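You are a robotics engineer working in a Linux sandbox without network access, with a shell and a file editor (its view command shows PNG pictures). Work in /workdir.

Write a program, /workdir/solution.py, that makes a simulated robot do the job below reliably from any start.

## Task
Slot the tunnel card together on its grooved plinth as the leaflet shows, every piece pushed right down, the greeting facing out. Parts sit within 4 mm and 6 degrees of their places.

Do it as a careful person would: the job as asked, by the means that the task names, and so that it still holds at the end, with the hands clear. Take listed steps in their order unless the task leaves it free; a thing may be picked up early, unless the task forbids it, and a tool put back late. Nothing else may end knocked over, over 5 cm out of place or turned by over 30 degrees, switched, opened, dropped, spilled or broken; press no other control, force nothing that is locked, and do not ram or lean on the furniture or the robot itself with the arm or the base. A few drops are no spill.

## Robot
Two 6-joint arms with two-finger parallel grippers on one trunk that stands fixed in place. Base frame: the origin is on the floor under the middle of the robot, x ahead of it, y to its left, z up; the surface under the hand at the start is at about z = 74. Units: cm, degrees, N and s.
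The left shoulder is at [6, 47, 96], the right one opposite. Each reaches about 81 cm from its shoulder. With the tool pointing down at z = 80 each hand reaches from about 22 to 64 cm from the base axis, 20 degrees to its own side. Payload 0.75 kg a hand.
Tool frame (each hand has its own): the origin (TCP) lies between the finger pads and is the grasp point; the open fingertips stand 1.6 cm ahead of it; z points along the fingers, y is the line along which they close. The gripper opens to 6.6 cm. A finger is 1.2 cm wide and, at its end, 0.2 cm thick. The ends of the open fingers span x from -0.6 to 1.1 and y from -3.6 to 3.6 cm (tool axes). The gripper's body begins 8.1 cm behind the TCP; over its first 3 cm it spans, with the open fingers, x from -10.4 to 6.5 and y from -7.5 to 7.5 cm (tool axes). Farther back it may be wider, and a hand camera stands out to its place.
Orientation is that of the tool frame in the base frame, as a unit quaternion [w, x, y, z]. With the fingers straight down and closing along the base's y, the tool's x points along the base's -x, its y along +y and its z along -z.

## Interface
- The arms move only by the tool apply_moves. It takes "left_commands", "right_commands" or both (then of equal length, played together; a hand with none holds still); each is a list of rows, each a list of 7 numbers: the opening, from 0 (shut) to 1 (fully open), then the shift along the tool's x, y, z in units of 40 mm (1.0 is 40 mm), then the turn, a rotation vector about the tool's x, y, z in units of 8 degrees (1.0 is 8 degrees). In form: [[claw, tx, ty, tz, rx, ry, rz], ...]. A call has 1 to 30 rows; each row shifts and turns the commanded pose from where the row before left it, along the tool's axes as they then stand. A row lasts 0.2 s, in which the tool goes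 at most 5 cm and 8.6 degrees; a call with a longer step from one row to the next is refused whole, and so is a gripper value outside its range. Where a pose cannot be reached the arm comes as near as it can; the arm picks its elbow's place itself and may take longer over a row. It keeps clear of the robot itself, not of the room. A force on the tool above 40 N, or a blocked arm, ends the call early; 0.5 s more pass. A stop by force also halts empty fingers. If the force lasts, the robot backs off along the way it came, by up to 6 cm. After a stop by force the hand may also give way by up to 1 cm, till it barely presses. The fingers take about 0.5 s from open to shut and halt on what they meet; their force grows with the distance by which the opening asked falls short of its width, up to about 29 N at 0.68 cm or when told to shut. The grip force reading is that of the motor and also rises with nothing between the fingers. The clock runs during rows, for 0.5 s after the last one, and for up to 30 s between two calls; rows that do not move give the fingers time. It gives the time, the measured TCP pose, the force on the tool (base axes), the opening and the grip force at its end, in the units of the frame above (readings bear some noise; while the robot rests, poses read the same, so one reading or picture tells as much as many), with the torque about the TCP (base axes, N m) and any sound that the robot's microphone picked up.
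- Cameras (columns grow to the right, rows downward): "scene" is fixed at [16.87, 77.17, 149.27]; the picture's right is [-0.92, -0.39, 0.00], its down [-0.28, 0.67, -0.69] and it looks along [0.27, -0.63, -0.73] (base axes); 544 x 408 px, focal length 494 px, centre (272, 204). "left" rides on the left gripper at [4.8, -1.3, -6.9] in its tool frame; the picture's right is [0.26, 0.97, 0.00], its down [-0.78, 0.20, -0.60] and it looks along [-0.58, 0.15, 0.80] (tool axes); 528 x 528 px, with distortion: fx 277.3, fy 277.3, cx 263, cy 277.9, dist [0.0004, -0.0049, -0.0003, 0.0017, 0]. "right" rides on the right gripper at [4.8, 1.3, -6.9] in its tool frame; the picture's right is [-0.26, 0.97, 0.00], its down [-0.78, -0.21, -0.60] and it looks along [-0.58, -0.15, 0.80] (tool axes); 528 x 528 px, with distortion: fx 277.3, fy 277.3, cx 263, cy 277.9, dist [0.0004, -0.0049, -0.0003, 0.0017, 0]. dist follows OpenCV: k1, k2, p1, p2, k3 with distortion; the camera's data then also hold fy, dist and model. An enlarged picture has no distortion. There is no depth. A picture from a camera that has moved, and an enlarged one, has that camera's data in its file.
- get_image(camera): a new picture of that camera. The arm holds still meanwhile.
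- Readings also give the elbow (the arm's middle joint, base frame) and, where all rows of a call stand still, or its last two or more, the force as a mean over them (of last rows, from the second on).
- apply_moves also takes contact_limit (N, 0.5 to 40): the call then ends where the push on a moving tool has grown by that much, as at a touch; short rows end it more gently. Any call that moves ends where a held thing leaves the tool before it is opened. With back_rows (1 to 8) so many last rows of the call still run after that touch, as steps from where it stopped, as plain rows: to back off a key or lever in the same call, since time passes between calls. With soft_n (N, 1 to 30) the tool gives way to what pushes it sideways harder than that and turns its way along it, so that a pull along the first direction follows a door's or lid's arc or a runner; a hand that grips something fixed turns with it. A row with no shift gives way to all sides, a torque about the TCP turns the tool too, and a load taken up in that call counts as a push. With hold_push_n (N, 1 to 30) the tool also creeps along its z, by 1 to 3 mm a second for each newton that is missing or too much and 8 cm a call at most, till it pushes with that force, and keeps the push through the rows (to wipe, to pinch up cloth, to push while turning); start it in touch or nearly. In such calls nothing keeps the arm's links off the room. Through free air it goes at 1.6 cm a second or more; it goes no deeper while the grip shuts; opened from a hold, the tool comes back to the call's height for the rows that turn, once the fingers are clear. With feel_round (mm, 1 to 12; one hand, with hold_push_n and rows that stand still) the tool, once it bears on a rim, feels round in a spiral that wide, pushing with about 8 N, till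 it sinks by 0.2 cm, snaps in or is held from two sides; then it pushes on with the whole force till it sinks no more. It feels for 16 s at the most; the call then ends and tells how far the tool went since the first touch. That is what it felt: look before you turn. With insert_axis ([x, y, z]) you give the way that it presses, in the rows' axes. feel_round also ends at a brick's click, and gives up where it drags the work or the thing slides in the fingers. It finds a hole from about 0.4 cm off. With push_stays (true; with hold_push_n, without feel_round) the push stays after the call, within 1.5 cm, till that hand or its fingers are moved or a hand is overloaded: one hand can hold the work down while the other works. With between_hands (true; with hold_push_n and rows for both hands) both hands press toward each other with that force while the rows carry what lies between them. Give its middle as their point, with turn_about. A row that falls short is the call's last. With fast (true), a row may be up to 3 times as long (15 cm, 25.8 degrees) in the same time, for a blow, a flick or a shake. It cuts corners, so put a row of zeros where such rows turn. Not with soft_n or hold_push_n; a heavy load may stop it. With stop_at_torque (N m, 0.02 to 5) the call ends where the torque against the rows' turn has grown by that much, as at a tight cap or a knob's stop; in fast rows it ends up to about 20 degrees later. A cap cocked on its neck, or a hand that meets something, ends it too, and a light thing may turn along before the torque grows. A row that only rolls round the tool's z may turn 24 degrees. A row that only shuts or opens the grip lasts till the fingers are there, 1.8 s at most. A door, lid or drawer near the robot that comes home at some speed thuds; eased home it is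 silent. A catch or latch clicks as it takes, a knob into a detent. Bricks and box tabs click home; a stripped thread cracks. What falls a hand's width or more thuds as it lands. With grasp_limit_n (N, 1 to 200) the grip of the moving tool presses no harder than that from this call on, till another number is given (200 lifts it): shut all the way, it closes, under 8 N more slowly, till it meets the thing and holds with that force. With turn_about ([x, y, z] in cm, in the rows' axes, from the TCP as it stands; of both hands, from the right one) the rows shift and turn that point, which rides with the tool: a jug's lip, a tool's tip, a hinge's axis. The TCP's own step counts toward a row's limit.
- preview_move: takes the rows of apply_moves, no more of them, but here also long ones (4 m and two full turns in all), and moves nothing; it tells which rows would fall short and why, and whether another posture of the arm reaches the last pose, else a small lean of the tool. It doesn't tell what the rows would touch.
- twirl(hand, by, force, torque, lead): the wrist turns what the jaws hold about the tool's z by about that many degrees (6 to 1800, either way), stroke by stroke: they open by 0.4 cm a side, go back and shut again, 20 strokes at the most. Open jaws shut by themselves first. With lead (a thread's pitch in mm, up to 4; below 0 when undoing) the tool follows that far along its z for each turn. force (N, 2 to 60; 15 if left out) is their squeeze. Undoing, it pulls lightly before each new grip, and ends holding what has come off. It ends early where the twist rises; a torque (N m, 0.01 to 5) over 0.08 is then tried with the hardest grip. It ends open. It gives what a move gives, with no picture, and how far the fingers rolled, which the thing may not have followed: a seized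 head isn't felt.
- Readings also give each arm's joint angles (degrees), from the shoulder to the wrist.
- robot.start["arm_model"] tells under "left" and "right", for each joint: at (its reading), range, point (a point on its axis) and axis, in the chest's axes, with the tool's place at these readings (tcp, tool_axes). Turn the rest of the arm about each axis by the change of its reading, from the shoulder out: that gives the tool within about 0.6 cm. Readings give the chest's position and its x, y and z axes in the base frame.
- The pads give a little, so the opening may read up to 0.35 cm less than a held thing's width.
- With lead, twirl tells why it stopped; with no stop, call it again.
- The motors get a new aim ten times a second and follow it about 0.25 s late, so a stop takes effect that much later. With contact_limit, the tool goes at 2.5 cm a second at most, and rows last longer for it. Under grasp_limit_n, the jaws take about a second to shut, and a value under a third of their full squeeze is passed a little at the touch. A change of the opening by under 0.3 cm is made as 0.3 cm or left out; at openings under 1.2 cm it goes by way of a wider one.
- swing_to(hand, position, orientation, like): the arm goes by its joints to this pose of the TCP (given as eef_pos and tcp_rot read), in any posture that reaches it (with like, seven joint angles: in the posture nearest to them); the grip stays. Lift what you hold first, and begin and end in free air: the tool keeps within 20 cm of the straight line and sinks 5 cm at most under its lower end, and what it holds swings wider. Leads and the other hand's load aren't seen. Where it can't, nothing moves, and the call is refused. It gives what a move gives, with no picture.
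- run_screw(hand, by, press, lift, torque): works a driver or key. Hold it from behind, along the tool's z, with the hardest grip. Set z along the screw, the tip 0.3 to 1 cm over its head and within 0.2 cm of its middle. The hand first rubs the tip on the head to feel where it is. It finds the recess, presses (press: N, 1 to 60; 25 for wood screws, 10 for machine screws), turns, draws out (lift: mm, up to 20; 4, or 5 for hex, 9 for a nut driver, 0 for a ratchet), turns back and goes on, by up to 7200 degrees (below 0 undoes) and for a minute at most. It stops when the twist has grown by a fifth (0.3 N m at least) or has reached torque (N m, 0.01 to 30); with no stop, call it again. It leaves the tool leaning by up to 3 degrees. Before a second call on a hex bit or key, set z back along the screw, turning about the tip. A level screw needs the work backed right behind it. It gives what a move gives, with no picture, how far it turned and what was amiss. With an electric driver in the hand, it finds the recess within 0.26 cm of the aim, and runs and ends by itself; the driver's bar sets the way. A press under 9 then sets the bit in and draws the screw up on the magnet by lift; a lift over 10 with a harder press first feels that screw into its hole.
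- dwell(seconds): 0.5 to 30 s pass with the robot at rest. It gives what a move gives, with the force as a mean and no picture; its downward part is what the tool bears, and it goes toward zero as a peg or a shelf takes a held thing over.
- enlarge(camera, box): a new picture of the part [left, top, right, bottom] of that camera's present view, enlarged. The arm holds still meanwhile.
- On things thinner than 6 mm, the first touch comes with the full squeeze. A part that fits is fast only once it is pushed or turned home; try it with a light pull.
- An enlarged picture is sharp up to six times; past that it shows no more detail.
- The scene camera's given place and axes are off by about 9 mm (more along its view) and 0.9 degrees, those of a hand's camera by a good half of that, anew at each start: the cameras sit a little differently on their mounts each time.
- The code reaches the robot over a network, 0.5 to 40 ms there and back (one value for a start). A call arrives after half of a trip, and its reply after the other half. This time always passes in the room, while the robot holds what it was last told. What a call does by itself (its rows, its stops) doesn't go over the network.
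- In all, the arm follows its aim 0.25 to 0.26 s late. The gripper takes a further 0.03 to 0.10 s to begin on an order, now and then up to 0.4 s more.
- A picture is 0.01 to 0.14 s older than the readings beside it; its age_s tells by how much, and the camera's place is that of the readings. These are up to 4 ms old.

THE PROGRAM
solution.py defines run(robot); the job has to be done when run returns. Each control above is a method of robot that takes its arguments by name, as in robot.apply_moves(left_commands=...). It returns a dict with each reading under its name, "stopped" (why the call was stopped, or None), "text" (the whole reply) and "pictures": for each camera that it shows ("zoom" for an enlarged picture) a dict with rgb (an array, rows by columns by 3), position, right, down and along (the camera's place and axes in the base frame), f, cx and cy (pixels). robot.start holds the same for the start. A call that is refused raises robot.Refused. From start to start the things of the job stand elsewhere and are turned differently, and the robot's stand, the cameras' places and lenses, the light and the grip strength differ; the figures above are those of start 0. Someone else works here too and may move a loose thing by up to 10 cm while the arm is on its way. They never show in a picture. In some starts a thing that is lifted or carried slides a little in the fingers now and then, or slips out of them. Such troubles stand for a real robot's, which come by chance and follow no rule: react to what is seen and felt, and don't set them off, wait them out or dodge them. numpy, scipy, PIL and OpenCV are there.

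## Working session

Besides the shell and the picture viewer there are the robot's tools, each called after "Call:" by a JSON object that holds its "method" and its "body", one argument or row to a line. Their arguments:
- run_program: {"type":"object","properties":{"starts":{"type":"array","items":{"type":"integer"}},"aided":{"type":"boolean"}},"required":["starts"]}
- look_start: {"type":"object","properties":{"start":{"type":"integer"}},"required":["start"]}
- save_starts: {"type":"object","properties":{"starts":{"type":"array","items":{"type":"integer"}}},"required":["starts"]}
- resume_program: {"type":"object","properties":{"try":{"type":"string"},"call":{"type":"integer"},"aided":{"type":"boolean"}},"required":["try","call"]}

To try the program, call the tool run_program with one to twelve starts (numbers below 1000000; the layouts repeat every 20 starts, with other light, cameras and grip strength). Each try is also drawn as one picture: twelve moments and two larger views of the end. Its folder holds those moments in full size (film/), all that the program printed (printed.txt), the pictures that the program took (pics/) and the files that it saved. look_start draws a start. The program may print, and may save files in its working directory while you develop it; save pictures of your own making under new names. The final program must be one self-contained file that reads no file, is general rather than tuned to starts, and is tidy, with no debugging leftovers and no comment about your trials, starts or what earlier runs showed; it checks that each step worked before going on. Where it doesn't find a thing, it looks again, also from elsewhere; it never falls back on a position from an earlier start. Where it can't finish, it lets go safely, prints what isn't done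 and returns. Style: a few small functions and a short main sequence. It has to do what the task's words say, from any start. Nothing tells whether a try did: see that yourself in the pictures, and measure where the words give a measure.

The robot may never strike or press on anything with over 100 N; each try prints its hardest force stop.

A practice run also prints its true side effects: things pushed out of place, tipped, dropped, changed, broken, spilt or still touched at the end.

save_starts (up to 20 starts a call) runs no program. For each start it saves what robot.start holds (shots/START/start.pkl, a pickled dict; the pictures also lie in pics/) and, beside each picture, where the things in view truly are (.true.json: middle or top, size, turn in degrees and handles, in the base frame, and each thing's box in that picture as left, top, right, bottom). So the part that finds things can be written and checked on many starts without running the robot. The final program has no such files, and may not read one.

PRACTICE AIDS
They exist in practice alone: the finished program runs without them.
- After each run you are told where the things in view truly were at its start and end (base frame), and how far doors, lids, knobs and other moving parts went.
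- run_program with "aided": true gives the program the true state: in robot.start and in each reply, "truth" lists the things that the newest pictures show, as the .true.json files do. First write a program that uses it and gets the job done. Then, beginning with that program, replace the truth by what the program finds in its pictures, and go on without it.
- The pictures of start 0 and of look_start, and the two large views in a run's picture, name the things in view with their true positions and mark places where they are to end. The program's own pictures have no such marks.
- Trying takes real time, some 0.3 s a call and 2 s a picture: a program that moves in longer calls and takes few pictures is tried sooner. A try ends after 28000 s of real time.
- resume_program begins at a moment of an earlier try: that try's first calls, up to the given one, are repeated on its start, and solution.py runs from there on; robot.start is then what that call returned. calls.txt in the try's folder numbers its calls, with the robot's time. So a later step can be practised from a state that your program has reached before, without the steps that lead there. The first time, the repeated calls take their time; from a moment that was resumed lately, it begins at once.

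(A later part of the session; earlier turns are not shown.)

```bash
cd /workdir && md5sum solution.py dev/final_1900.py && wc -l solution.py src/*.py && ls runs | tail -15 && cat runs/110_start179/printed.txt && sed -n 495,640p runs/110_start179/calls.txt | cut -c1-170
```

```text
101dc5d3a2bc9772513ab5d7e1614cab  solution.py
101dc5d3a2bc9772513ab5d7e1614cab  dev/final_1900.py
  1700 solution.py
   103 src/a_base.py
   190 src/b_arm.py
   173 src/c_vision.py
    58 src/d_plinth.py
    97 src/e_pieces.py
   170 src/f_cell.py
    97 src/g_calibrate.py
    77 src/h_survey.py
   172 src/i_push.py
   260 src/j_pick.py
   225 src/k_insert.py
    78 src/z_main.py
  3400 total
107_start168
108_start168
109_start157
110_start177
110_start178
110_start179
110_start180
110_start181
110_start182
110_start183
110_start184
110_start185
110_start186
110_start187
110_start188
Setback: the orange butterfly is not seen in its place.
Setback: the fingers missed the orange butterfly.
Setback: the fingers missed the orange butterfly.
Setback: the fingers missed the orange butterfly.
Setback: the orange butterfly is not seen in its place.
Setback: the fingers missed the orange butterfly.
Not done: orange butterfly, blue butterfly, greeting plaque
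495 1058.1 s apply_moves
496 1065.6 s apply_moves
497 1065.6 s enlarge
498 1072.5 s apply_moves
499 1073.6 s apply_moves
500 1075.1 s apply_moves
501 1076.6 s apply_moves
502 1078.2 s apply_moves
503 1079.9 s apply_moves
504 1081.4 s apply_moves
505 1082.9 s apply_moves
506 1084.4 s apply_moves
507 1086.0 s apply_moves
508 1087.5 s apply_moves
509 1088.2 s apply_moves
510 1088.9 s swing_to
511 1094.7 s apply_moves
512 1097.4 s apply_moves
513 1128.3 s apply_moves
514 1133.4 s apply_moves
515 1133.4 s enlarge
516 1140.5 s apply_moves
517 1141.5 s apply_moves
518 1141.5 s enlarge
519 1141.5 s enlarge
520 1143.7 s apply_moves
521 1144.7 s apply_moves
522 1144.7 s enlarge
523 1144.7 s enlarge
524 1146.6 s apply_moves
525 1148.1 s apply_moves
526 1149.6 s apply_moves
527 1150.7 s apply_moves
528 1153.4 s apply_moves
529 1154.3 s apply_moves
530 1155.0 s apply_moves
531 1155.9 s apply_moves
532 1156.9 s apply_moves
533 1157.9 s apply_moves
534 1158.8 s apply_moves
535 1158.8 s enlarge
536 1158.9 s enlarge
537 1160.7 s apply_moves
538 1161.6 s apply_moves
539 1161.6 s enlarge
540 1161.7 s enlarge
541 1163.5 s apply_moves
542 1164.6 s apply_moves
543 1167.1 s apply_moves
544 1167.8 s apply_moves
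545 1168.8 s apply_moves
546 1169.7 s apply_moves
547 1170.6 s apply_moves
548 1171.5 s apply_moves
549 1172.7 s apply_moves
550 1172.7 s enlarge
551 1172.7 s enlarge
552 1174.5 s apply_moves
553 1175.4 s apply_moves
554 1175.4 s enlarge
555 1175.5 s enlarge
556 1177.3 s apply_moves
557 1178.4 s apply_moves
558 1180.9 s apply_moves
559 1183.5 s apply_moves
560 1186.0 s apply_moves
561 1188.5 s apply_moves
562 1191.0 s apply_moves
563 1193.6 s apply_moves
564 1196.1 s apply_moves
565 1198.7 s apply_moves
566 1201.2 s apply_moves
567 1203.7 s apply_moves
568 1206.0 s apply_moves
569 1206.8 s apply_moves
570 1207.9 s apply_moves
571 1208.8 s apply_moves
572 1209.7 s apply_moves
573 1210.7 s apply_moves
574 1211.8 s apply_moves
575 1211.8 s enlarge
576 1211.9 s enlarge
577 1213.5 s apply_moves
578 1215.4 s apply_moves
579 1217.0 s apply_moves
580 1217.0 s enlarge
581 1218.9 s apply_moves
582 1225.1 s apply_moves
583 1231.8 s apply_moves
584 1234.9 s apply_moves
585 1239.7 s apply_moves
586 1239.7 s enlarge
587 1244.2 s apply_moves
588 1244.2 s enlarge
589 1249.6 s apply_moves
590 1255.2 s apply_moves
591 1255.2 s enlarge
592 1260.5 s apply_moves
593 1266.1 s apply_moves
594 1266.1 s enlarge
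595 1270.6 s apply_moves
596 1276.8 s apply_moves
597 1278.3 s apply_moves
598 1280.0 s apply_moves
599 1281.6 s apply_moves
600 1283.1 s apply_moves
601 1284.2 s apply_moves
602 1285.3 s apply_moves
603 1286.7 s apply_moves
604 1288.5 s apply_moves
605 1294.1 s apply_moves
606 1298.3 s apply_moves
607 1298.4 s enlarge
608 1302.1 s apply_moves
609 1302.1 s enlarge
610 1305.5 s apply_moves
611 1309.9 s apply_moves
612 1309.9 s enlarge
613 1313.9 s apply_moves
614 1320.3 s apply_moves
615 1320.3 s enlarge
616 1325.7 s apply_moves
617 1332.3 s apply_moves
618 1333.8 s apply_moves
619 1335.5 s apply_moves
620 1337.1 s apply_moves
621 1338.6 s apply_moves
622 1340.1 s apply_moves
623 1341.7 s apply_moves
624 1342.8 s apply_moves
625 1343.7 s apply_moves
626 1345.0 s apply_moves
627 1346.7 s apply_moves
628 1352.5 s apply_moves
629 1356.3 s apply_moves
630 1356.3 s enlarge
631 1360.2 s apply_moves
632 1360.2 s enlarge
633 1363.2 s apply_moves
634 1367.2 s apply_moves
635 1367.2 s enlarge
636 1370.8 s apply_moves
637 1376.8 s apply_moves
638 1376.8 s enlarge
639 1381.8 s apply_moves
640 1388.4 s apply_moves
```

```bash
cd /workdir && cat src/k_insert.py src/z_main.py
```

```text
# ---------------------------------------------------------------- seating a piece

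SEATED, TRAIL = np.array([0.28, 0.3, 0.33]), 0.55
STAND_SPREADS = [(0.1, 0.3, 0.05, 1.5, 0.3, 1.5), (0.3, 0.8, 0.15, 3, 1, 4)]


def watch_seat(cell, watcher, piece, coming=()):
    outline = np.vstack([rim(piece.kind, cell.plinth @ piece.seat @ shift(y=1.5)), rim(BARE_PLINTH, cell.plinth)])
    bearing = heading(cell.plinth) + 90 + watcher.sign * (10 if piece.kind.lean else 50)
    cell.watch(watcher, outline, bearing, 35, 30, coming=coming)


def seat_view(cell, watcher, piece, T, margin=1.0):
    """The watcher's picture of the plinth and of a piece that has about the pose T. It measures the plinth anew."""
    view = watcher.look(np.vstack([rim(piece.kind, T), rim(BARE_PLINTH, cell.plinth)]), margin)
    view.blockers += cell.blockers(watcher, ["plinth", piece.name])
    cell.plinth = confirm_plinth(cell, view, [piece.kind.body.at(T)])
    view.blockers.append(BARE_PLINTH.body.at(cell.plinth))
    return view


def measure(cell, arm, margin=1.0):
    """Measures with both cameras how the piece lies in the fingers; gives its pose in its seat's frame."""
    check_grip(arm)
    fit_hold(arm, seat_view(cell, cell.other(arm), arm.load, arm.carried, margin), cell.blockers(arm))
    return inv(cell.plinth @ arm.load.seat) @ arm.carried


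def feet(piece, T):
    """Where a piece's two lower corners are from their places, for its pose T in its seat's frame."""
    corners = np.array([(-piece.kind.foot, 0, 0), (piece.kind.foot, 0, 0)])
    return apply(T, corners) - corners


def bring(cell, put):
    """Sets the other camera to watch the seat and brings the piece over it. It is looked at before it comes down."""
    arm, watcher, piece = put.arm, cell.other(put.arm), put.arm.load

    def over(height):
        return cell.plinth @ piece.seat @ piece.tipped(put.side, height) @ inv(arm.hold)

    watch_seat(cell, watcher, piece, [body for T in (over(HOVER), over(1.2), cell.plinth @ piece.seat @ inv(arm.hold))
                                      for body in arm.bodies(arm.joints_for(T), 0, False)])
    seat_view(cell, watcher, piece, arm.carried)
    cell.travel(arm, arm.joints_for(over(HOVER)), 0)
    measure(cell, arm, 2.5)
    if norm(untwist(put.tool @ arm.hold)[3:]) > 12 and not any(
            way.seat is put.seat and way.side == put.side for way in puttings(cell, piece, [held(arm)])):
        raise Trouble(f"the {piece.name} has turned in the fingers")
    arm.move(over(HOVER), over(1.2), step=0.8)
    measure(cell, arm)


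class Toe:
    """The end of a held piece's lower edge by which it finds its groove.
    lead is by how much the command is to lie beside the place of the toe, in the seat's frame."""

    def __init__(self, cell, put, press, onward):
        self.arm, self.piece, self.side, self.press = put.arm, put.arm.load, put.side, press
        self.seat, self.point = cell.plinth @ self.piece.seat, np.array([put.side * self.piece.kind.toe, 0, 0])
        self.inward = -0.14 * put.side
        self.lead = np.array([self.inward, 0, onward])

    def tool(self, lift=0.0, aside=0.0, share=1.0):
        tipped = self.piece.tipped(self.side, lift - self.press, share)
        return self.seat @ shift(*self.lead) @ shift(aside) @ tipped @ inv(self.arm.hold)

    def place_for(self, T):
        """Where the tool's pose T has it, from the groove's mouth: along it, above it and in front of it."""
        return apply(inv(self.seat) @ T @ self.arm.hold, self.point) - self.point - (0, self.piece.depth, 0)

    @property
    def place(self):
        return self.place_for(self.arm.tool)

    def set_down(self, T):
        self.arm.settle(shift(z=self.press + 0.3) @ T, T, apply(self.arm.hold, self.point))
        self.arm.move(T, step=0.2)


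def sweep(toe):
    """Draws a tall piece's toe forward by rolling the wrist alone, which keeps its push even, till it drops.
    The card gives in the fingers, so that the toe comes to the groove when the hand is TRAIL past it.
    It cannot be drawn far that way, so it is set down anew till it starts close behind the groove."""
    def rolled(ahead):
        return toe.tool() @ turn("z", (ahead - TRAIL) / lever)

    lever, heights = apply(inv(toe.arm.hold) @ turn("z", 1) @ toe.arm.hold, toe.point)[2], []
    start = toe.lead[2] - 0.18
    toe.lead += (0, -toe.press - toe.place_for(rolled(-0.3))[1], TRAIL + 0.05)
    for _ in range(4):
        toe.set_down(rolled(-0.3))
        if toe.place[1] < -0.08 or abs(toe.place[2] - start) < 0.1:
            break
        toe.lead[2] += 0.7 * (start - toe.place[2])
    for ahead in np.arange(-0.2, 2.4, 0.1):
        heights.append(toe.place[1])
        toe.press += np.clip(heights[-1] - 0.13, 0, 0.05) + 0.005
        toe.arm.move(rolled(ahead - 0.05), rolled(ahead))
        if toe.place[1] < -0.21 or (ahead > 0.05 and toe.place[1] < np.mean(heights[-3:]) - 0.085):
            toe.lead[1:] = 0, 0.15
            return True
        if toe.place[2] > 1.25:
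            break
    return False


def rub(toe):
    """Works a low piece's toe forward, rubbing it to and fro against friction, till it drops."""
    toe.lead[2], drop = toe.lead[2] - 0.3, -0.2
    toe.set_down(toe.tool())
    while toe.place[1] > drop:
        along, height, ahead = toe.place
        if ahead > 0.6 or toe.lead[2] > 1.3:
            return False
        drop = max(min(height, 0.03) - 0.1, -0.2) if ahead > -0.25 else -0.2
        toe.press += np.clip(height, 0, 0.08) + 0.02
        toe.lead += (0.4 * (toe.inward - along), 0, 0.1)
        toe.arm.move(toe.tool(aside=0.3), toe.tool(aside=-0.3), toe.tool(), step=0.15)
    toe.lead[2] -= 0.1
    return True


def slot_in(cell, put, press, onward):
    """Sets the piece on one toe behind its groove and brings it forward till the toe drops in. Then it is
    laid level, with the toe against the groove's end, and pushed down. Tells whether it went in."""
    arm, piece, toe = put.arm, put.arm.load, Toe(cell, put, press, onward)
    if not (sweep if piece.kind.height > 8 else rub)(toe):
        return False
    toe.press, toe.lead[0] = max(toe.press, 0.3), toe.lead[0] - 0.7 * toe.inward
    for share, sink in ((1, 0.1), (0.75, 0.25), (0.5, 0.35), (0.25, 0.35), (0, 0.4)):
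        arm.move(toe.tool(-sink, share=share), step=0.2)
        toe.lead += 0.4 * ((0.1 * put.side, 0, 0) - toe.place) * (1, 0, 1)
    if feet(piece, measure(cell, arm))[:, 1].max() > piece.depth - 0.2:
        return False
    arm.move(cell.plinth @ piece.seat @ shift(toe.lead[0], -0.4, toe.lead[2]) @ inv(arm.hold), step=0.2)
    return True


def find_groove(cell, put):
    for press, onward in ((0.19, 0), (0.28, 0.08), (0.16, -0.12), (0.36, 0.16)):
        if slot_in(cell, put, press, onward):
            return
        put.arm.move(shift(z=1.5) @ put.arm.tool, step=0.4)
        measure(cell, put.arm)
    raise Trouble(f"the {put.arm.load.name} does not find its groove")


def lower(arm, seat, depth, end):
    """Lowers the held piece straight into a seat of some depth, down to the height end.
    Where it catches, it is circled a little and kept from being pushed aside."""
    def tool(height, radius=0.0, angle=0.0):
        return seat @ shift(*lead) @ shift(radius * np.cos(angle), height, radius * np.sin(angle)) @ inv(arm.hold)

    lead = np.zeros(3)
    arm.settle(tool(depth + 0.2), tool(0))
    for height in np.linspace(depth - 0.4, end, 5):
        arm.move(tool(height), step=0.15)
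        for radius in (0.25, 0.45, 0.6):
            place = (inv(seat) @ arm.carried)[:3, 3]
            if place[1] < max(height, 0) + 0.25:
                break
            lead = np.clip(lead - place * (0.6, 0, 0.4), -0.8, 0.8)
            arm.move(*(tool(height, radius, angle) for angle in np.arange(0, 7, 0.8)), tool(height), step=0.12)


def lock_frames(cell, put):
    """Lowers a strip into the frames' notches, sets the frames upright by it and pushes it down."""
    arm, piece, lead = put.arm, put.arm.load, 0.0
    lower(arm, cell.plinth @ piece.seat, piece.depth, put.short or -0.2)
    if feet(piece, measure(cell, arm))[:, 1].max() > put.short + 0.5:
        raise Trouble(f"the {piece.name} does not go down")
    for _ in range(6):
        arm.move(cell.plinth @ piece.seat @ shift(lead, put.short or -0.15) @ inv(arm.hold), step=0.06)
        off = (inv(cell.plinth @ piece.seat) @ arm.carried)[0, 3]
        if abs(off) < 0.1:
            break
        lead -= 0.7 * off


def inspect(cell, watcher, piece):
    """Measures a piece that stands at its seat; it counts as seated if it is right down in its place."""
    view = seat_view(cell, watcher, piece, cell.plinth @ piece.seat)
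    found = nearest_fit([view], piece.kind, cell.plinth @ piece.seat, STAND_SPREADS)
    if found.share < 0.35:
        raise Trouble(f"the {piece.name} is not seen in its place")
    piece.pose = found.pose
    if np.all(abs(feet(piece, inv(cell.plinth @ piece.seat) @ found.pose)) < SEATED):
        piece.state = "seated"


def put_in(cell, piece):
    """Takes a piece from where it is, stands it in its seat and inspects it."""
    chain, places = plan(cell, piece)
    if piece.state != "held":
        cell.park(cell.other(chain[0].arm))
        if piece.state == "waiting":
            locate_piece(cell, chain[0].arm, piece)
        pick(cell, chain[0], piece)
    if places:
        show(cell, chain[0].arm)
        chain, places = plan(cell, piece)
    for grasp, place in zip(chain[1:], places):
        hand_over(cell, grasp, place)
    put, piece.seat = chain[-1], chain[-1].seat
    bring(cell, put)
    (find_groove if piece.kind.lean else lock_frames)(cell, put)
    piece.state = "standing"
    let_go(put.arm, RELEASE_OPENING)
    inspect(cell, cell.other(put.arm), piece)


def seat(cell, piece):
    """Seats a piece. One that already stands at its seat gets a second look first."""
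    if piece.state == "standing":
        watcher = cell.arms[int(cell.rng.normal(piece.seat[0, 3], 2) > 0)]
        watch_seat(cell, watcher, piece)
        inspect(cell, watcher, piece)
        cell.park(watcher)
    if piece.state != "seated":
        put_in(cell, piece)
    if piece.state != "seated":
        raise Trouble(f"the {piece.name} is not right down in its place")


# ---------------------------------------------------------------- the job

def clear_hand(cell, arm):
    """Lifts a hand out of the work and parks it. It takes nothing along but a piece that it is known to hold."""
    if arm.load and not arm.gripping:
        at_seat = norm((inv(cell.plinth @ arm.load.seat) @ arm.carried)[:3, 3]) < arm.load.depth + 1
        arm.load.state = "standing" if at_seat else "waiting"
    if bool(arm.load) != arm.gripping:
        let_go(arm, RELEASE_OPENING)
    above = shift(z=3.5) @ arm.tool
    if arm.tool[2, 3] < PLINTH_TOP + 14 and arm.slack(arm.joints_for(above)) > 0:
        arm.move(above, step=0.6)
    cell.park(arm)


def clear_hands(cell):
    first, second = cell.last_moved, cell.other(cell.last_moved)
    try:
        clear_hand(cell, first)
    finally:
        clear_hand(cell, second)


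def persist(cell, step, *arguments):
    """Does a step. If it fails, things are looked for anew, from other places, and it is tried again."""
    for attempt in range(6):
        cell.variation = cell.rng.normal(0, (15, 5, 1.5)) if attempt else np.zeros(3)
        try:
            if attempt:
                clear_hands(cell)
            if attempt and step is seat:
                arrange(cell)
            return step(cell, *arguments)
        except (Trouble, cell.robot.Refused) as trouble:
            print(f"Setback: {trouble}.")
    raise Trouble("too many setbacks")


def put_back(cell, arm):
    """Stands the held piece in an empty holder."""
    piece, points = arm.load, cell.fixtures()
    for other in (piece, *cell.pieces):
        T = other.holder @ UPRIGHT
        if (other.state != "waiting" and other.kind.foot >= piece.kind.foot
                and strain(cell, arm, [T @ shift(y=y) @ inv(arm.hold) for y in (0, 3)], points, 0) < np.inf):
            cell.travel(arm, arm.joints_for(T @ shift(y=3) @ inv(arm.hold)), 0)
            lower(arm, T, HOLDER_HEIGHT, 0)
            piece.state, piece.pose = "waiting", T
            return let_go(arm, RELEASE_OPENING)


def withdraw(cell):
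    clear_hands(cell)
    for arm in cell.arms:
        if arm.load:
            put_back(cell, arm)
            cell.park(arm)


def run(robot):
    cell = Cell(robot)
    try:
        persist(cell, calibrate)
        persist(cell, arrange)
        for piece in cell.pieces:
            persist(cell, seat, piece)
        for strip in (piece for piece in cell.pieces if piece.groove is None):
            strip.state = "standing"
            persist(cell, seat, strip)
    except Trouble:
        seated = [piece.name for piece in cell.pieces if piece.state == "seated"]
        print("Not done:", ", ".join(name for name in PIECES if name not in seated))
    try:
        persist(cell, withdraw)
    except Trouble:
        print("Not done: taking the hands away")
```

```bash
cd /workdir && ls runs/110_start179/pics | sed -n 1,400p | tr '\n' ' ' | cut -c1-3000; echo; cat src/j_pick.py
```

```text
000_left.json 000_left.png 000_right.json 000_right.png 000_scene.json 000_scene.png 005_zoom.json 005_zoom.png 008_zoom.json 008_zoom.png 011_zoom.json 011_zoom.png 014_zoom.json 014_zoom.png 016_zoom.json 016_zoom.png 019_zoom.json 019_zoom.png 021_zoom.json 021_zoom.png 025_zoom.json 025_zoom.png 030_zoom.json 030_zoom.png 032_zoom.json 032_zoom.png 035_zoom.json 035_zoom.png 037_zoom.json 037_zoom.png 040_zoom.json 040_zoom.png 043_zoom.json 043_zoom.png 049_zoom.json 049_zoom.png 051_zoom.json 051_zoom.png 054_zoom.json 054_zoom.png 056_zoom.json 056_zoom.png 059_zoom.json 059_zoom.png 061_zoom.json 061_zoom.png 064_zoom.json 064_zoom.png 066_zoom.json 066_zoom.png 070_zoom.json 070_zoom.png 073_zoom.json 073_zoom.png 075_zoom.json 075_zoom.png 078_zoom.json 078_zoom.png 080_zoom.json 080_zoom.png 084_zoom.json 084_zoom.png 086_zoom.json 086_zoom.png 090_zoom.json 090_zoom.png 097_zoom.json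 097_zoom.png 103_zoom.json 103_zoom.png 108_zoom.json 108_zoom.png 114_zoom.json 114_zoom.png 117_zoom.json 117_zoom.png 122_zoom.json 122_zoom.png 128_zoom.json 128_zoom.png 134_zoom.json 134_zoom.png 139_zoom.json 139_zoom.png 145_zoom.json 145_zoom.png 149_zoom.json 149_zoom.png 154_zoom.json 154_zoom.png 159_zoom.json 159_zoom.png 164_zoom.json 164_zoom.png 170_zoom.json 170_zoom.png 176_zoom.json 176_zoom.png 179_zoom.json 179_zoom.png 183_zoom.json 183_zoom.png 190_zoom.json 190_zoom.png 193_zoom.json 193_zoom.png 198_zoom.json 198_zoom.png 200_zoom.json 200_zoom.png 203_zoom.json 203_zoom.png 207_zoom.json 207_zoom.png 220_zoom.json 220_zoom.png 223_zoom.json 223_zoom.png 224_zoom.json 224_zoom.png 227_zoom.json 227_zoom.png 228_zoom.json 228_zoom.png 253_zoom.json 253_zoom.png 254_zoom.json 254_zoom.png 258_zoom.json 258_zoom.png 263_zoom.json 263_zoom.png 276_zoom.json 276_zoom.png 279_zoom.json 279_zoom.png 280_zoom.json 280_zoom.png 283_zoom.json 283_zoom.png 284_zoom.json 284_zoom.png 303_zoom.json 303_zoom.png 304_zoom.json 304_zoom.png 309_zoom.json 309_zoom.png 313_zoom.json 313_zoom.png 324_zoom.json 324_zoom.png 327_zoom.json 327_zoom.png 328_zoom.json 328_zoom.png 331_zoom.json 331_zoom.png 332_zoom.json 332_zoom.png 355_zoom.json 355_zoom.png 356_zoom.json 356_zoom.png 360_zoom.json 360_zoom.png 364_zoom.json 364_zoom.png 377_zoom.json 377_zoom.png 380_zoom.json 380_zoom.png 381_zoom.json 381_zoom.png 384_zoom.json 384_zoom.png 385_zoom.json 385_zoom.png 400_zoom.json 400_zoom.png 401_zoom.json 401_zoom.png 405_zoom.json 405_zoom.png 409_zoom.json 409_zoom.png 421_zoom.json 421_zoom.png 425_zoom.json 425_zoom.png 426_zoom.json 426_zoom.png 429_zoom.json 429_zoom.png 430_zoom.json 430_zoom.png 449_zoom.json 449_zoom.png 450_zoom.json 450_zoom.png 455_zoom.json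 455_zoom.png 458_zoom.json 458_zoom.png 474_zoom.json 474_zoom.png 479_zoom.json 479_zoom.png 480_zoom.json 480_zoom.png 483_zoom.json 483_zoom.png 484_zoom.json 484_zoom.png 494_zoom.json 494_zoom.png 495_zoom.json 495_zoom.png 500_zoom.json 500_zoom.png 505_zoom.json 505_zoom.png



# ---------------------------------------------------------------- choosing how to hold a piece

PICK_OPENING, RETAKE_OPENING, RELEASE_OPENING = 1.6, 1.1, 0.75
APPROACH, HOVER = 3.0, 5.0


@dataclass(eq=False)
class Grasp:
    arm: Arm
    tool: np.ndarray          # the tool's pose in the piece's frame
    cost: float
    seat: np.ndarray = None   # for putting down: the seat,
    side: int = 0             # the toe that goes first,
    short: float = 0.0        # and how far above its seat it has to be let go


def held(arm):
    return Grasp(arm, inv(arm.hold), 0.0)


def tool_on(x, y, tilt, camera):
    """The pose of a hand whose fingertips are at x, y on a card and that tilts to the right from above it."""
    axes = np.array([(camera, 0, 0), (0, 0, camera), (0, -1, 0)], float).T
    return shift(x, y) @ turn("z", -tilt) @ pose(axes) @ shift(z=-TIP)


def grasps(cell, piece):
    """The ways to hold a piece by its top: either arm, either side of it, the camera to either side."""
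    for (rank, (x, y, tilt)), side, camera in itertools.product(enumerate(piece.kind.grips), (1, -1), (1, -1)):
        for arm in cell.arms:
            yield Grasp(arm, tool_on(side * x, y, side * tilt, camera), 0.04 * rank + 0.1 * (camera != side))


def rim_grasps(cell, piece, spacing):
    """The ways to hold a piece anywhere round its rim."""
    points, outline = piece.kind.rim[::round(spacing / piece.kind.spacing)], np.float32(piece.kind.rim[:, :2])
    for (x, y, _, along_x, along_y, *_), slant in itertools.product(points, (0, -40, 40)):
        inward = complex(along_x, along_y) * 1j * np.exp(1j * np.radians(slant))
        tip = complex(x, y) + 1.35 * inward / np.cos(np.radians(slant))
        if all(cv2.pointPolygonTest(outline, (p.real, p.imag), True) > 0.4 for p in (tip, tip - 0.7 * inward)):
            tilt = -np.angle(inward * 1j, deg=True)
            for camera, arm in itertools.product((1, -1), cell.arms):
                yield Grasp(arm, tool_on(tip.real, tip.imag, tilt, camera), abs(slant) / 200)


def strain(cell, arm, poses, points, opening):
    """How tight these poses are, for the joints and for room; infinite if they cannot be taken."""
    joints = [arm.joints_for(T) for T in poses]
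    slack = min(map(arm.slack, joints))
    if slack < 2:
        return np.inf
    room = min(cell.rooms(arm, q, points, opening=opening, laden=False).min() for q in joints)
    return np.inf if room < -0.2 else max(0, 0.7 - room) + 2 * (room < 0.15) + max(0, 10 - slack) / 20


def standoff(piece, tool):
    """The pose from which a hand goes straight onto a piece, with the fingertips well clear of its rim."""
    x, _, z = apply(inv(tool), piece.kind.rim[:, :3]).T
    return tool @ shift(z=min(-APPROACH, z[abs(x) < 1.0].min() - TIP - 1.7))


def takings(cell, piece):
    """The grasps with which a piece can be taken from where it stands."""
    points = cell.fixtures([piece.name])
    for grasp in grasps(cell, piece):
        T, before = piece.pose @ grasp.tool, piece.pose @ standoff(piece, grasp.tool)
        grasp.cost += strain(cell, grasp.arm, [T, before, shift(z=3) @ T], points, RELEASE_OPENING)
        if grasp.cost < np.inf:
            yield grasp


def puttings(cell, piece, choice):
    """The ways in which a piece can be seated with these grasps."""
    points = cell.fixtures([piece.name])
    for grasp, seat, side in itertools.product(choice, piece.seats, (1, -1) if piece.kind.lean else (0,)):
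        x, y, _ = apply(grasp.tool, (0, 0, TIP))
        lever = abs(side * piece.kind.toe - x)
        if lever > 5 or (piece.kind.foot < 1 and lever > 1.2) or y < piece.depth or grasp.tool[1, 2] > -0.2:
            continue
        for short in (0,) if side else (0, 0.6):
            last = shift(y=short) @ grasp.tool
            poses = [last, last @ shift(z=-APPROACH), *(piece.tipped(side, y) @ grasp.tool for y in (-0.5, 1.5, HOVER))]
            cost = strain(cell, grasp.arm, [cell.plinth @ seat @ T for T in poses], points, RELEASE_OPENING)
            if cost < np.inf:
                yield Grasp(grasp.arm, grasp.tool, grasp.cost + cost + short + 0.03 * lever, seat, side, short)


def airy_places(*grips):
    """Poses in the air, square to the robot, at which the hands of these grasps come from above, each from its side."""
    for facing, tilt in itertools.product((-90, 90), range(0, 360, 15)):
        T = turn("z", facing) @ UPRIGHT @ turn("z", tilt)
        aslant = sum(norm((T @ grasp.tool)[:3, 2] - (0, 0.7 * grasp.arm.sign, -0.7)) for grasp in grips)
        pinch = np.mean([(T @ grasp.tool)[:3, 3] for grasp in grips], axis=0)
        if aslant < 0.8 * len(grips):
            for rank, place in enumerate(itertools.product((32, 27, 37), (0, 8, -8), (101, 96, 106))):
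                yield aslant + rank / 50, shift(*(place - pinch)) @ T


def meeting(cell, *grips):
    """A pose in the air at which a piece can be held with all these grasps at once, or None."""
    fixtures, best = cell.fixtures(), (0.3, None)
    for _, T in sorted(airy_places(*grips), key=lambda option: option[0]):
        if min(grasp.arm.slack(grasp.arm.joints_for(T @ grasp.tool)) for grasp in grips) < 4:
            continue
        cost = 0
        for one in grips:
            others = [body.cloud() for other in grips if other is not one
                      for body in other.arm.bodies(other.arm.joints_for(T @ other.tool), PICK_OPENING, False)]
            cost += strain(cell, one.arm, [T @ one.tool, T @ one.tool @ shift(z=-APPROACH)],
                           np.vstack([fixtures, *others]), PICK_OPENING)
        if cost == 0:
            return T
        best = min(best, (cost, T), key=lambda option: option[0])
    return best[1]


def hands_apart(one, other):
    if one.arm is other.arm or one.tool[:3, 2] @ other.tool[:3, 2] > 0.8:
        return False
    hands = [grasp.arm.hand(grasp.tool, PICK_OPENING) for grasp in (one, other)]
    clouds = [np.vstack([body.cloud() for body in hand]) for hand in hands]
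    return all(body.distance(cloud) > 0.6 for hand, cloud in zip(hands, clouds[::-1]) for body in hand)


def chains(cell, piece, takes):
    """Rows of grasps from one that takes a piece to one that seats it; the simplest come first."""
    def by_cost(options):
        return sorted(options, key=lambda chain: sum(grasp.cost for grasp in chain))

    direct = by_cost([put] for put in puttings(cell, piece, takes))
    yield from (chain for chain in direct if chain[0].cost < 1.5)
    puts = list(puttings(cell, piece, grasps(cell, piece)))
    yield from by_cost(itertools.product(takes, puts))
    yield from direct
    yield from by_cost(itertools.product(takes, rim_grasps(cell, piece, 2.5), puts))


def plan(cell, piece):
    """The grasps by which a piece gets into its seat, and the places at which it changes hands."""
    bearer = cell.bearer(piece)
    takes = [held(bearer)] if bearer else list(takings(cell, piece))
    apart = functools.cache(hands_apart)
    meet = functools.cache(functools.partial(meeting, cell))
    for chain in chains(cell, piece, takes):
        pairs = list(zip(chain, chain[1:]))
        if all(apart(*pair) for pair in pairs) and all(meet(*pair) is not None for pair in pairs):
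            return chain, [meet(*pair) for pair in pairs]
    raise Trouble(f"no way to seat the {piece.name}")


# ---------------------------------------------------------------- taking a piece

HOLD_SPREADS = [(0.1, 0.05, 0.1, 0.7, 0.7, 0.7), (0.25, 0.25, 0.15, 2, 1, 2), (0.7, 0.7, 0.15, 1, 1, 7)]


def rim(shape, T):
    return apply(T, shape.rim[::2, :3])


def locate_piece(cell, arm, piece):
    """Measures how a piece stands in its holder."""
    blockers = cell.blockers(arm, [piece.name, piece.name + " holder"])
    for bearing, elevation in ((20, 50), (-20, 55), (45, 40)):
        outline = np.vstack([rim(piece.kind, piece.pose), rim(piece.kind.holder, piece.holder)])
        cell.watch(arm, outline, bearing * arm.sign, elevation, 20 + piece.kind.height / 2, blockers)
        view = arm.look(outline, 2.0)
        holder = fit([view], piece.kind.holder, piece.holder, (0.4, 0.4, 0.05, 0.3, 0.3, 0.6), blockers)
        found = fit([view], piece.kind, holder.pose @ UPRIGHT, (0.25, 0.05, 0.08, 2.5, 0.5, 0.2),
                    [*blockers, piece.kind.holder.body.at(holder.pose)])
        if holder.share > 0.5 and found.share > 0.4:
            piece.holder, piece.pose = level(holder.pose, holder.pose[2, 3]), found.pose
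            return
    raise Trouble(f"the {piece.name} is not in its holder")


def shut(arm):
    """Shuts the fingers. Their jolt on a card may end the call, which does no harm if the hand has stayed put."""
    place = arm.tool[:3, 3]
    try:
        arm.grip(0)
    except Trouble:
        if norm(arm.tool[:3, 3] - place) > 0.5:
            raise
        arm.grip(0)


def close_on(cell, grasp, piece, T):
    """Shuts a hand on a piece that has the pose T."""
    arm, opening = grasp.arm, RETAKE_OPENING if piece.state == "standing" else PICK_OPENING
    before = T @ standoff(piece, grasp.tool)
    cell.travel(arm, arm.joints_for(before), opening)
    arm.settle(before, T @ grasp.tool, tolerance=0.2)
    arm.move(T @ grasp.tool @ shift(z=-0.3), step=0.6)
    arm.settle(T @ grasp.tool, T @ grasp.tool @ shift(z=1))
    shut(arm)
    if not arm.gripping:
        let_go(arm, opening)
        raise Trouble(f"the fingers missed the {piece.name}")
    x, y, _, _, _, angle = untwist(inv(T) @ arm.tool @ inv(grasp.tool))
    arm.load, arm.hold, piece.state = piece, inv(shift(x, y) @ turn("z", angle) @ grasp.tool), "held"


def let_go(arm, opening):
    arm.load = arm.hold = None
    arm.grip(opening)
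    arm.move(arm.tool @ shift(z=-APPROACH - 1), step=1.0)


def pick(cell, grasp, piece):
    """Takes a piece and draws it well out of its slot, since the arm may sag and the piece slide in the fingers."""
    arm, out = grasp.arm, piece.pose @ shift(y=piece.depth + 1.5) @ grasp.tool
    higher = [T for T in (shift(z=1) @ out, shift(z=2) @ out) if arm.slack(arm.joints_for(T)) > -2]
    close_on(cell, grasp, piece, piece.pose)
    arm.move(out, *higher, step=0.5)


def fit_hold(arm, view, blockers=()):
    """Measures how the piece lies in the fingers, from the arm's own picture and a view by the other."""
    piece, views = arm.load, [arm.look(), view]
    pinch = shift(*apply(inv(arm.hold), (0, 0, TIP)))
    shape, guess = Group([(piece.kind, inv(pinch))]), arm.carried @ pinch
    views[0].blockers += blockers
    found = nearest_fit(views, shape, guess, HOLD_SPREADS)
    if found.share < 0.52:
        swung = (fit(views, shape, guess @ turn("z", angle), HOLD_SPREADS[-1]) for angle in range(-108, 109, 12))
        found = fit(views, shape, max(found, *swung, key=lambda f: f.share).pose, HOLD_SPREADS[1])
    if found.share < 0.42:
        raise Trouble(f"the {piece.name} is not seen in the fingers")
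    arm.hold = inv(arm.tool) @ found.pose @ inv(pinch)


def check_grip(arm):
    arm.play([arm.aim], rest=1)
    if not arm.gripping:
        raise Trouble(f"the {arm.load.name} is not in the fingers")


def show(cell, arm):
    """Holds the piece up for the other camera and measures how it lies in the fingers."""
    piece, watcher, place = arm.load, cell.other(arm), meeting(cell, held(arm))
    if place is None:
        raise Trouble(f"no place to hold the {piece.name} up")
    cell.park(watcher)
    cell.travel(arm, arm.joints_for(place @ inv(arm.hold)), 0)
    blockers = cell.blockers(watcher)
    cell.watch(watcher, rim(piece.kind, arm.carried), 20 * watcher.sign, 25, 26, blockers)
    check_grip(arm)
    view = watcher.look(rim(piece.kind, arm.carried), 4.0)
    view.blockers += blockers
    fit_hold(arm, view, cell.blockers(arm))


def hand_over(cell, grasp, place):
    giver = cell.other(grasp.arm)
    cell.travel(giver, giver.joints_for(place @ inv(giver.hold)), 0)
    check_grip(giver)
    close_on(cell, grasp, giver.load, giver.carried)
    let_go(giver, PICK_OPENING)
```

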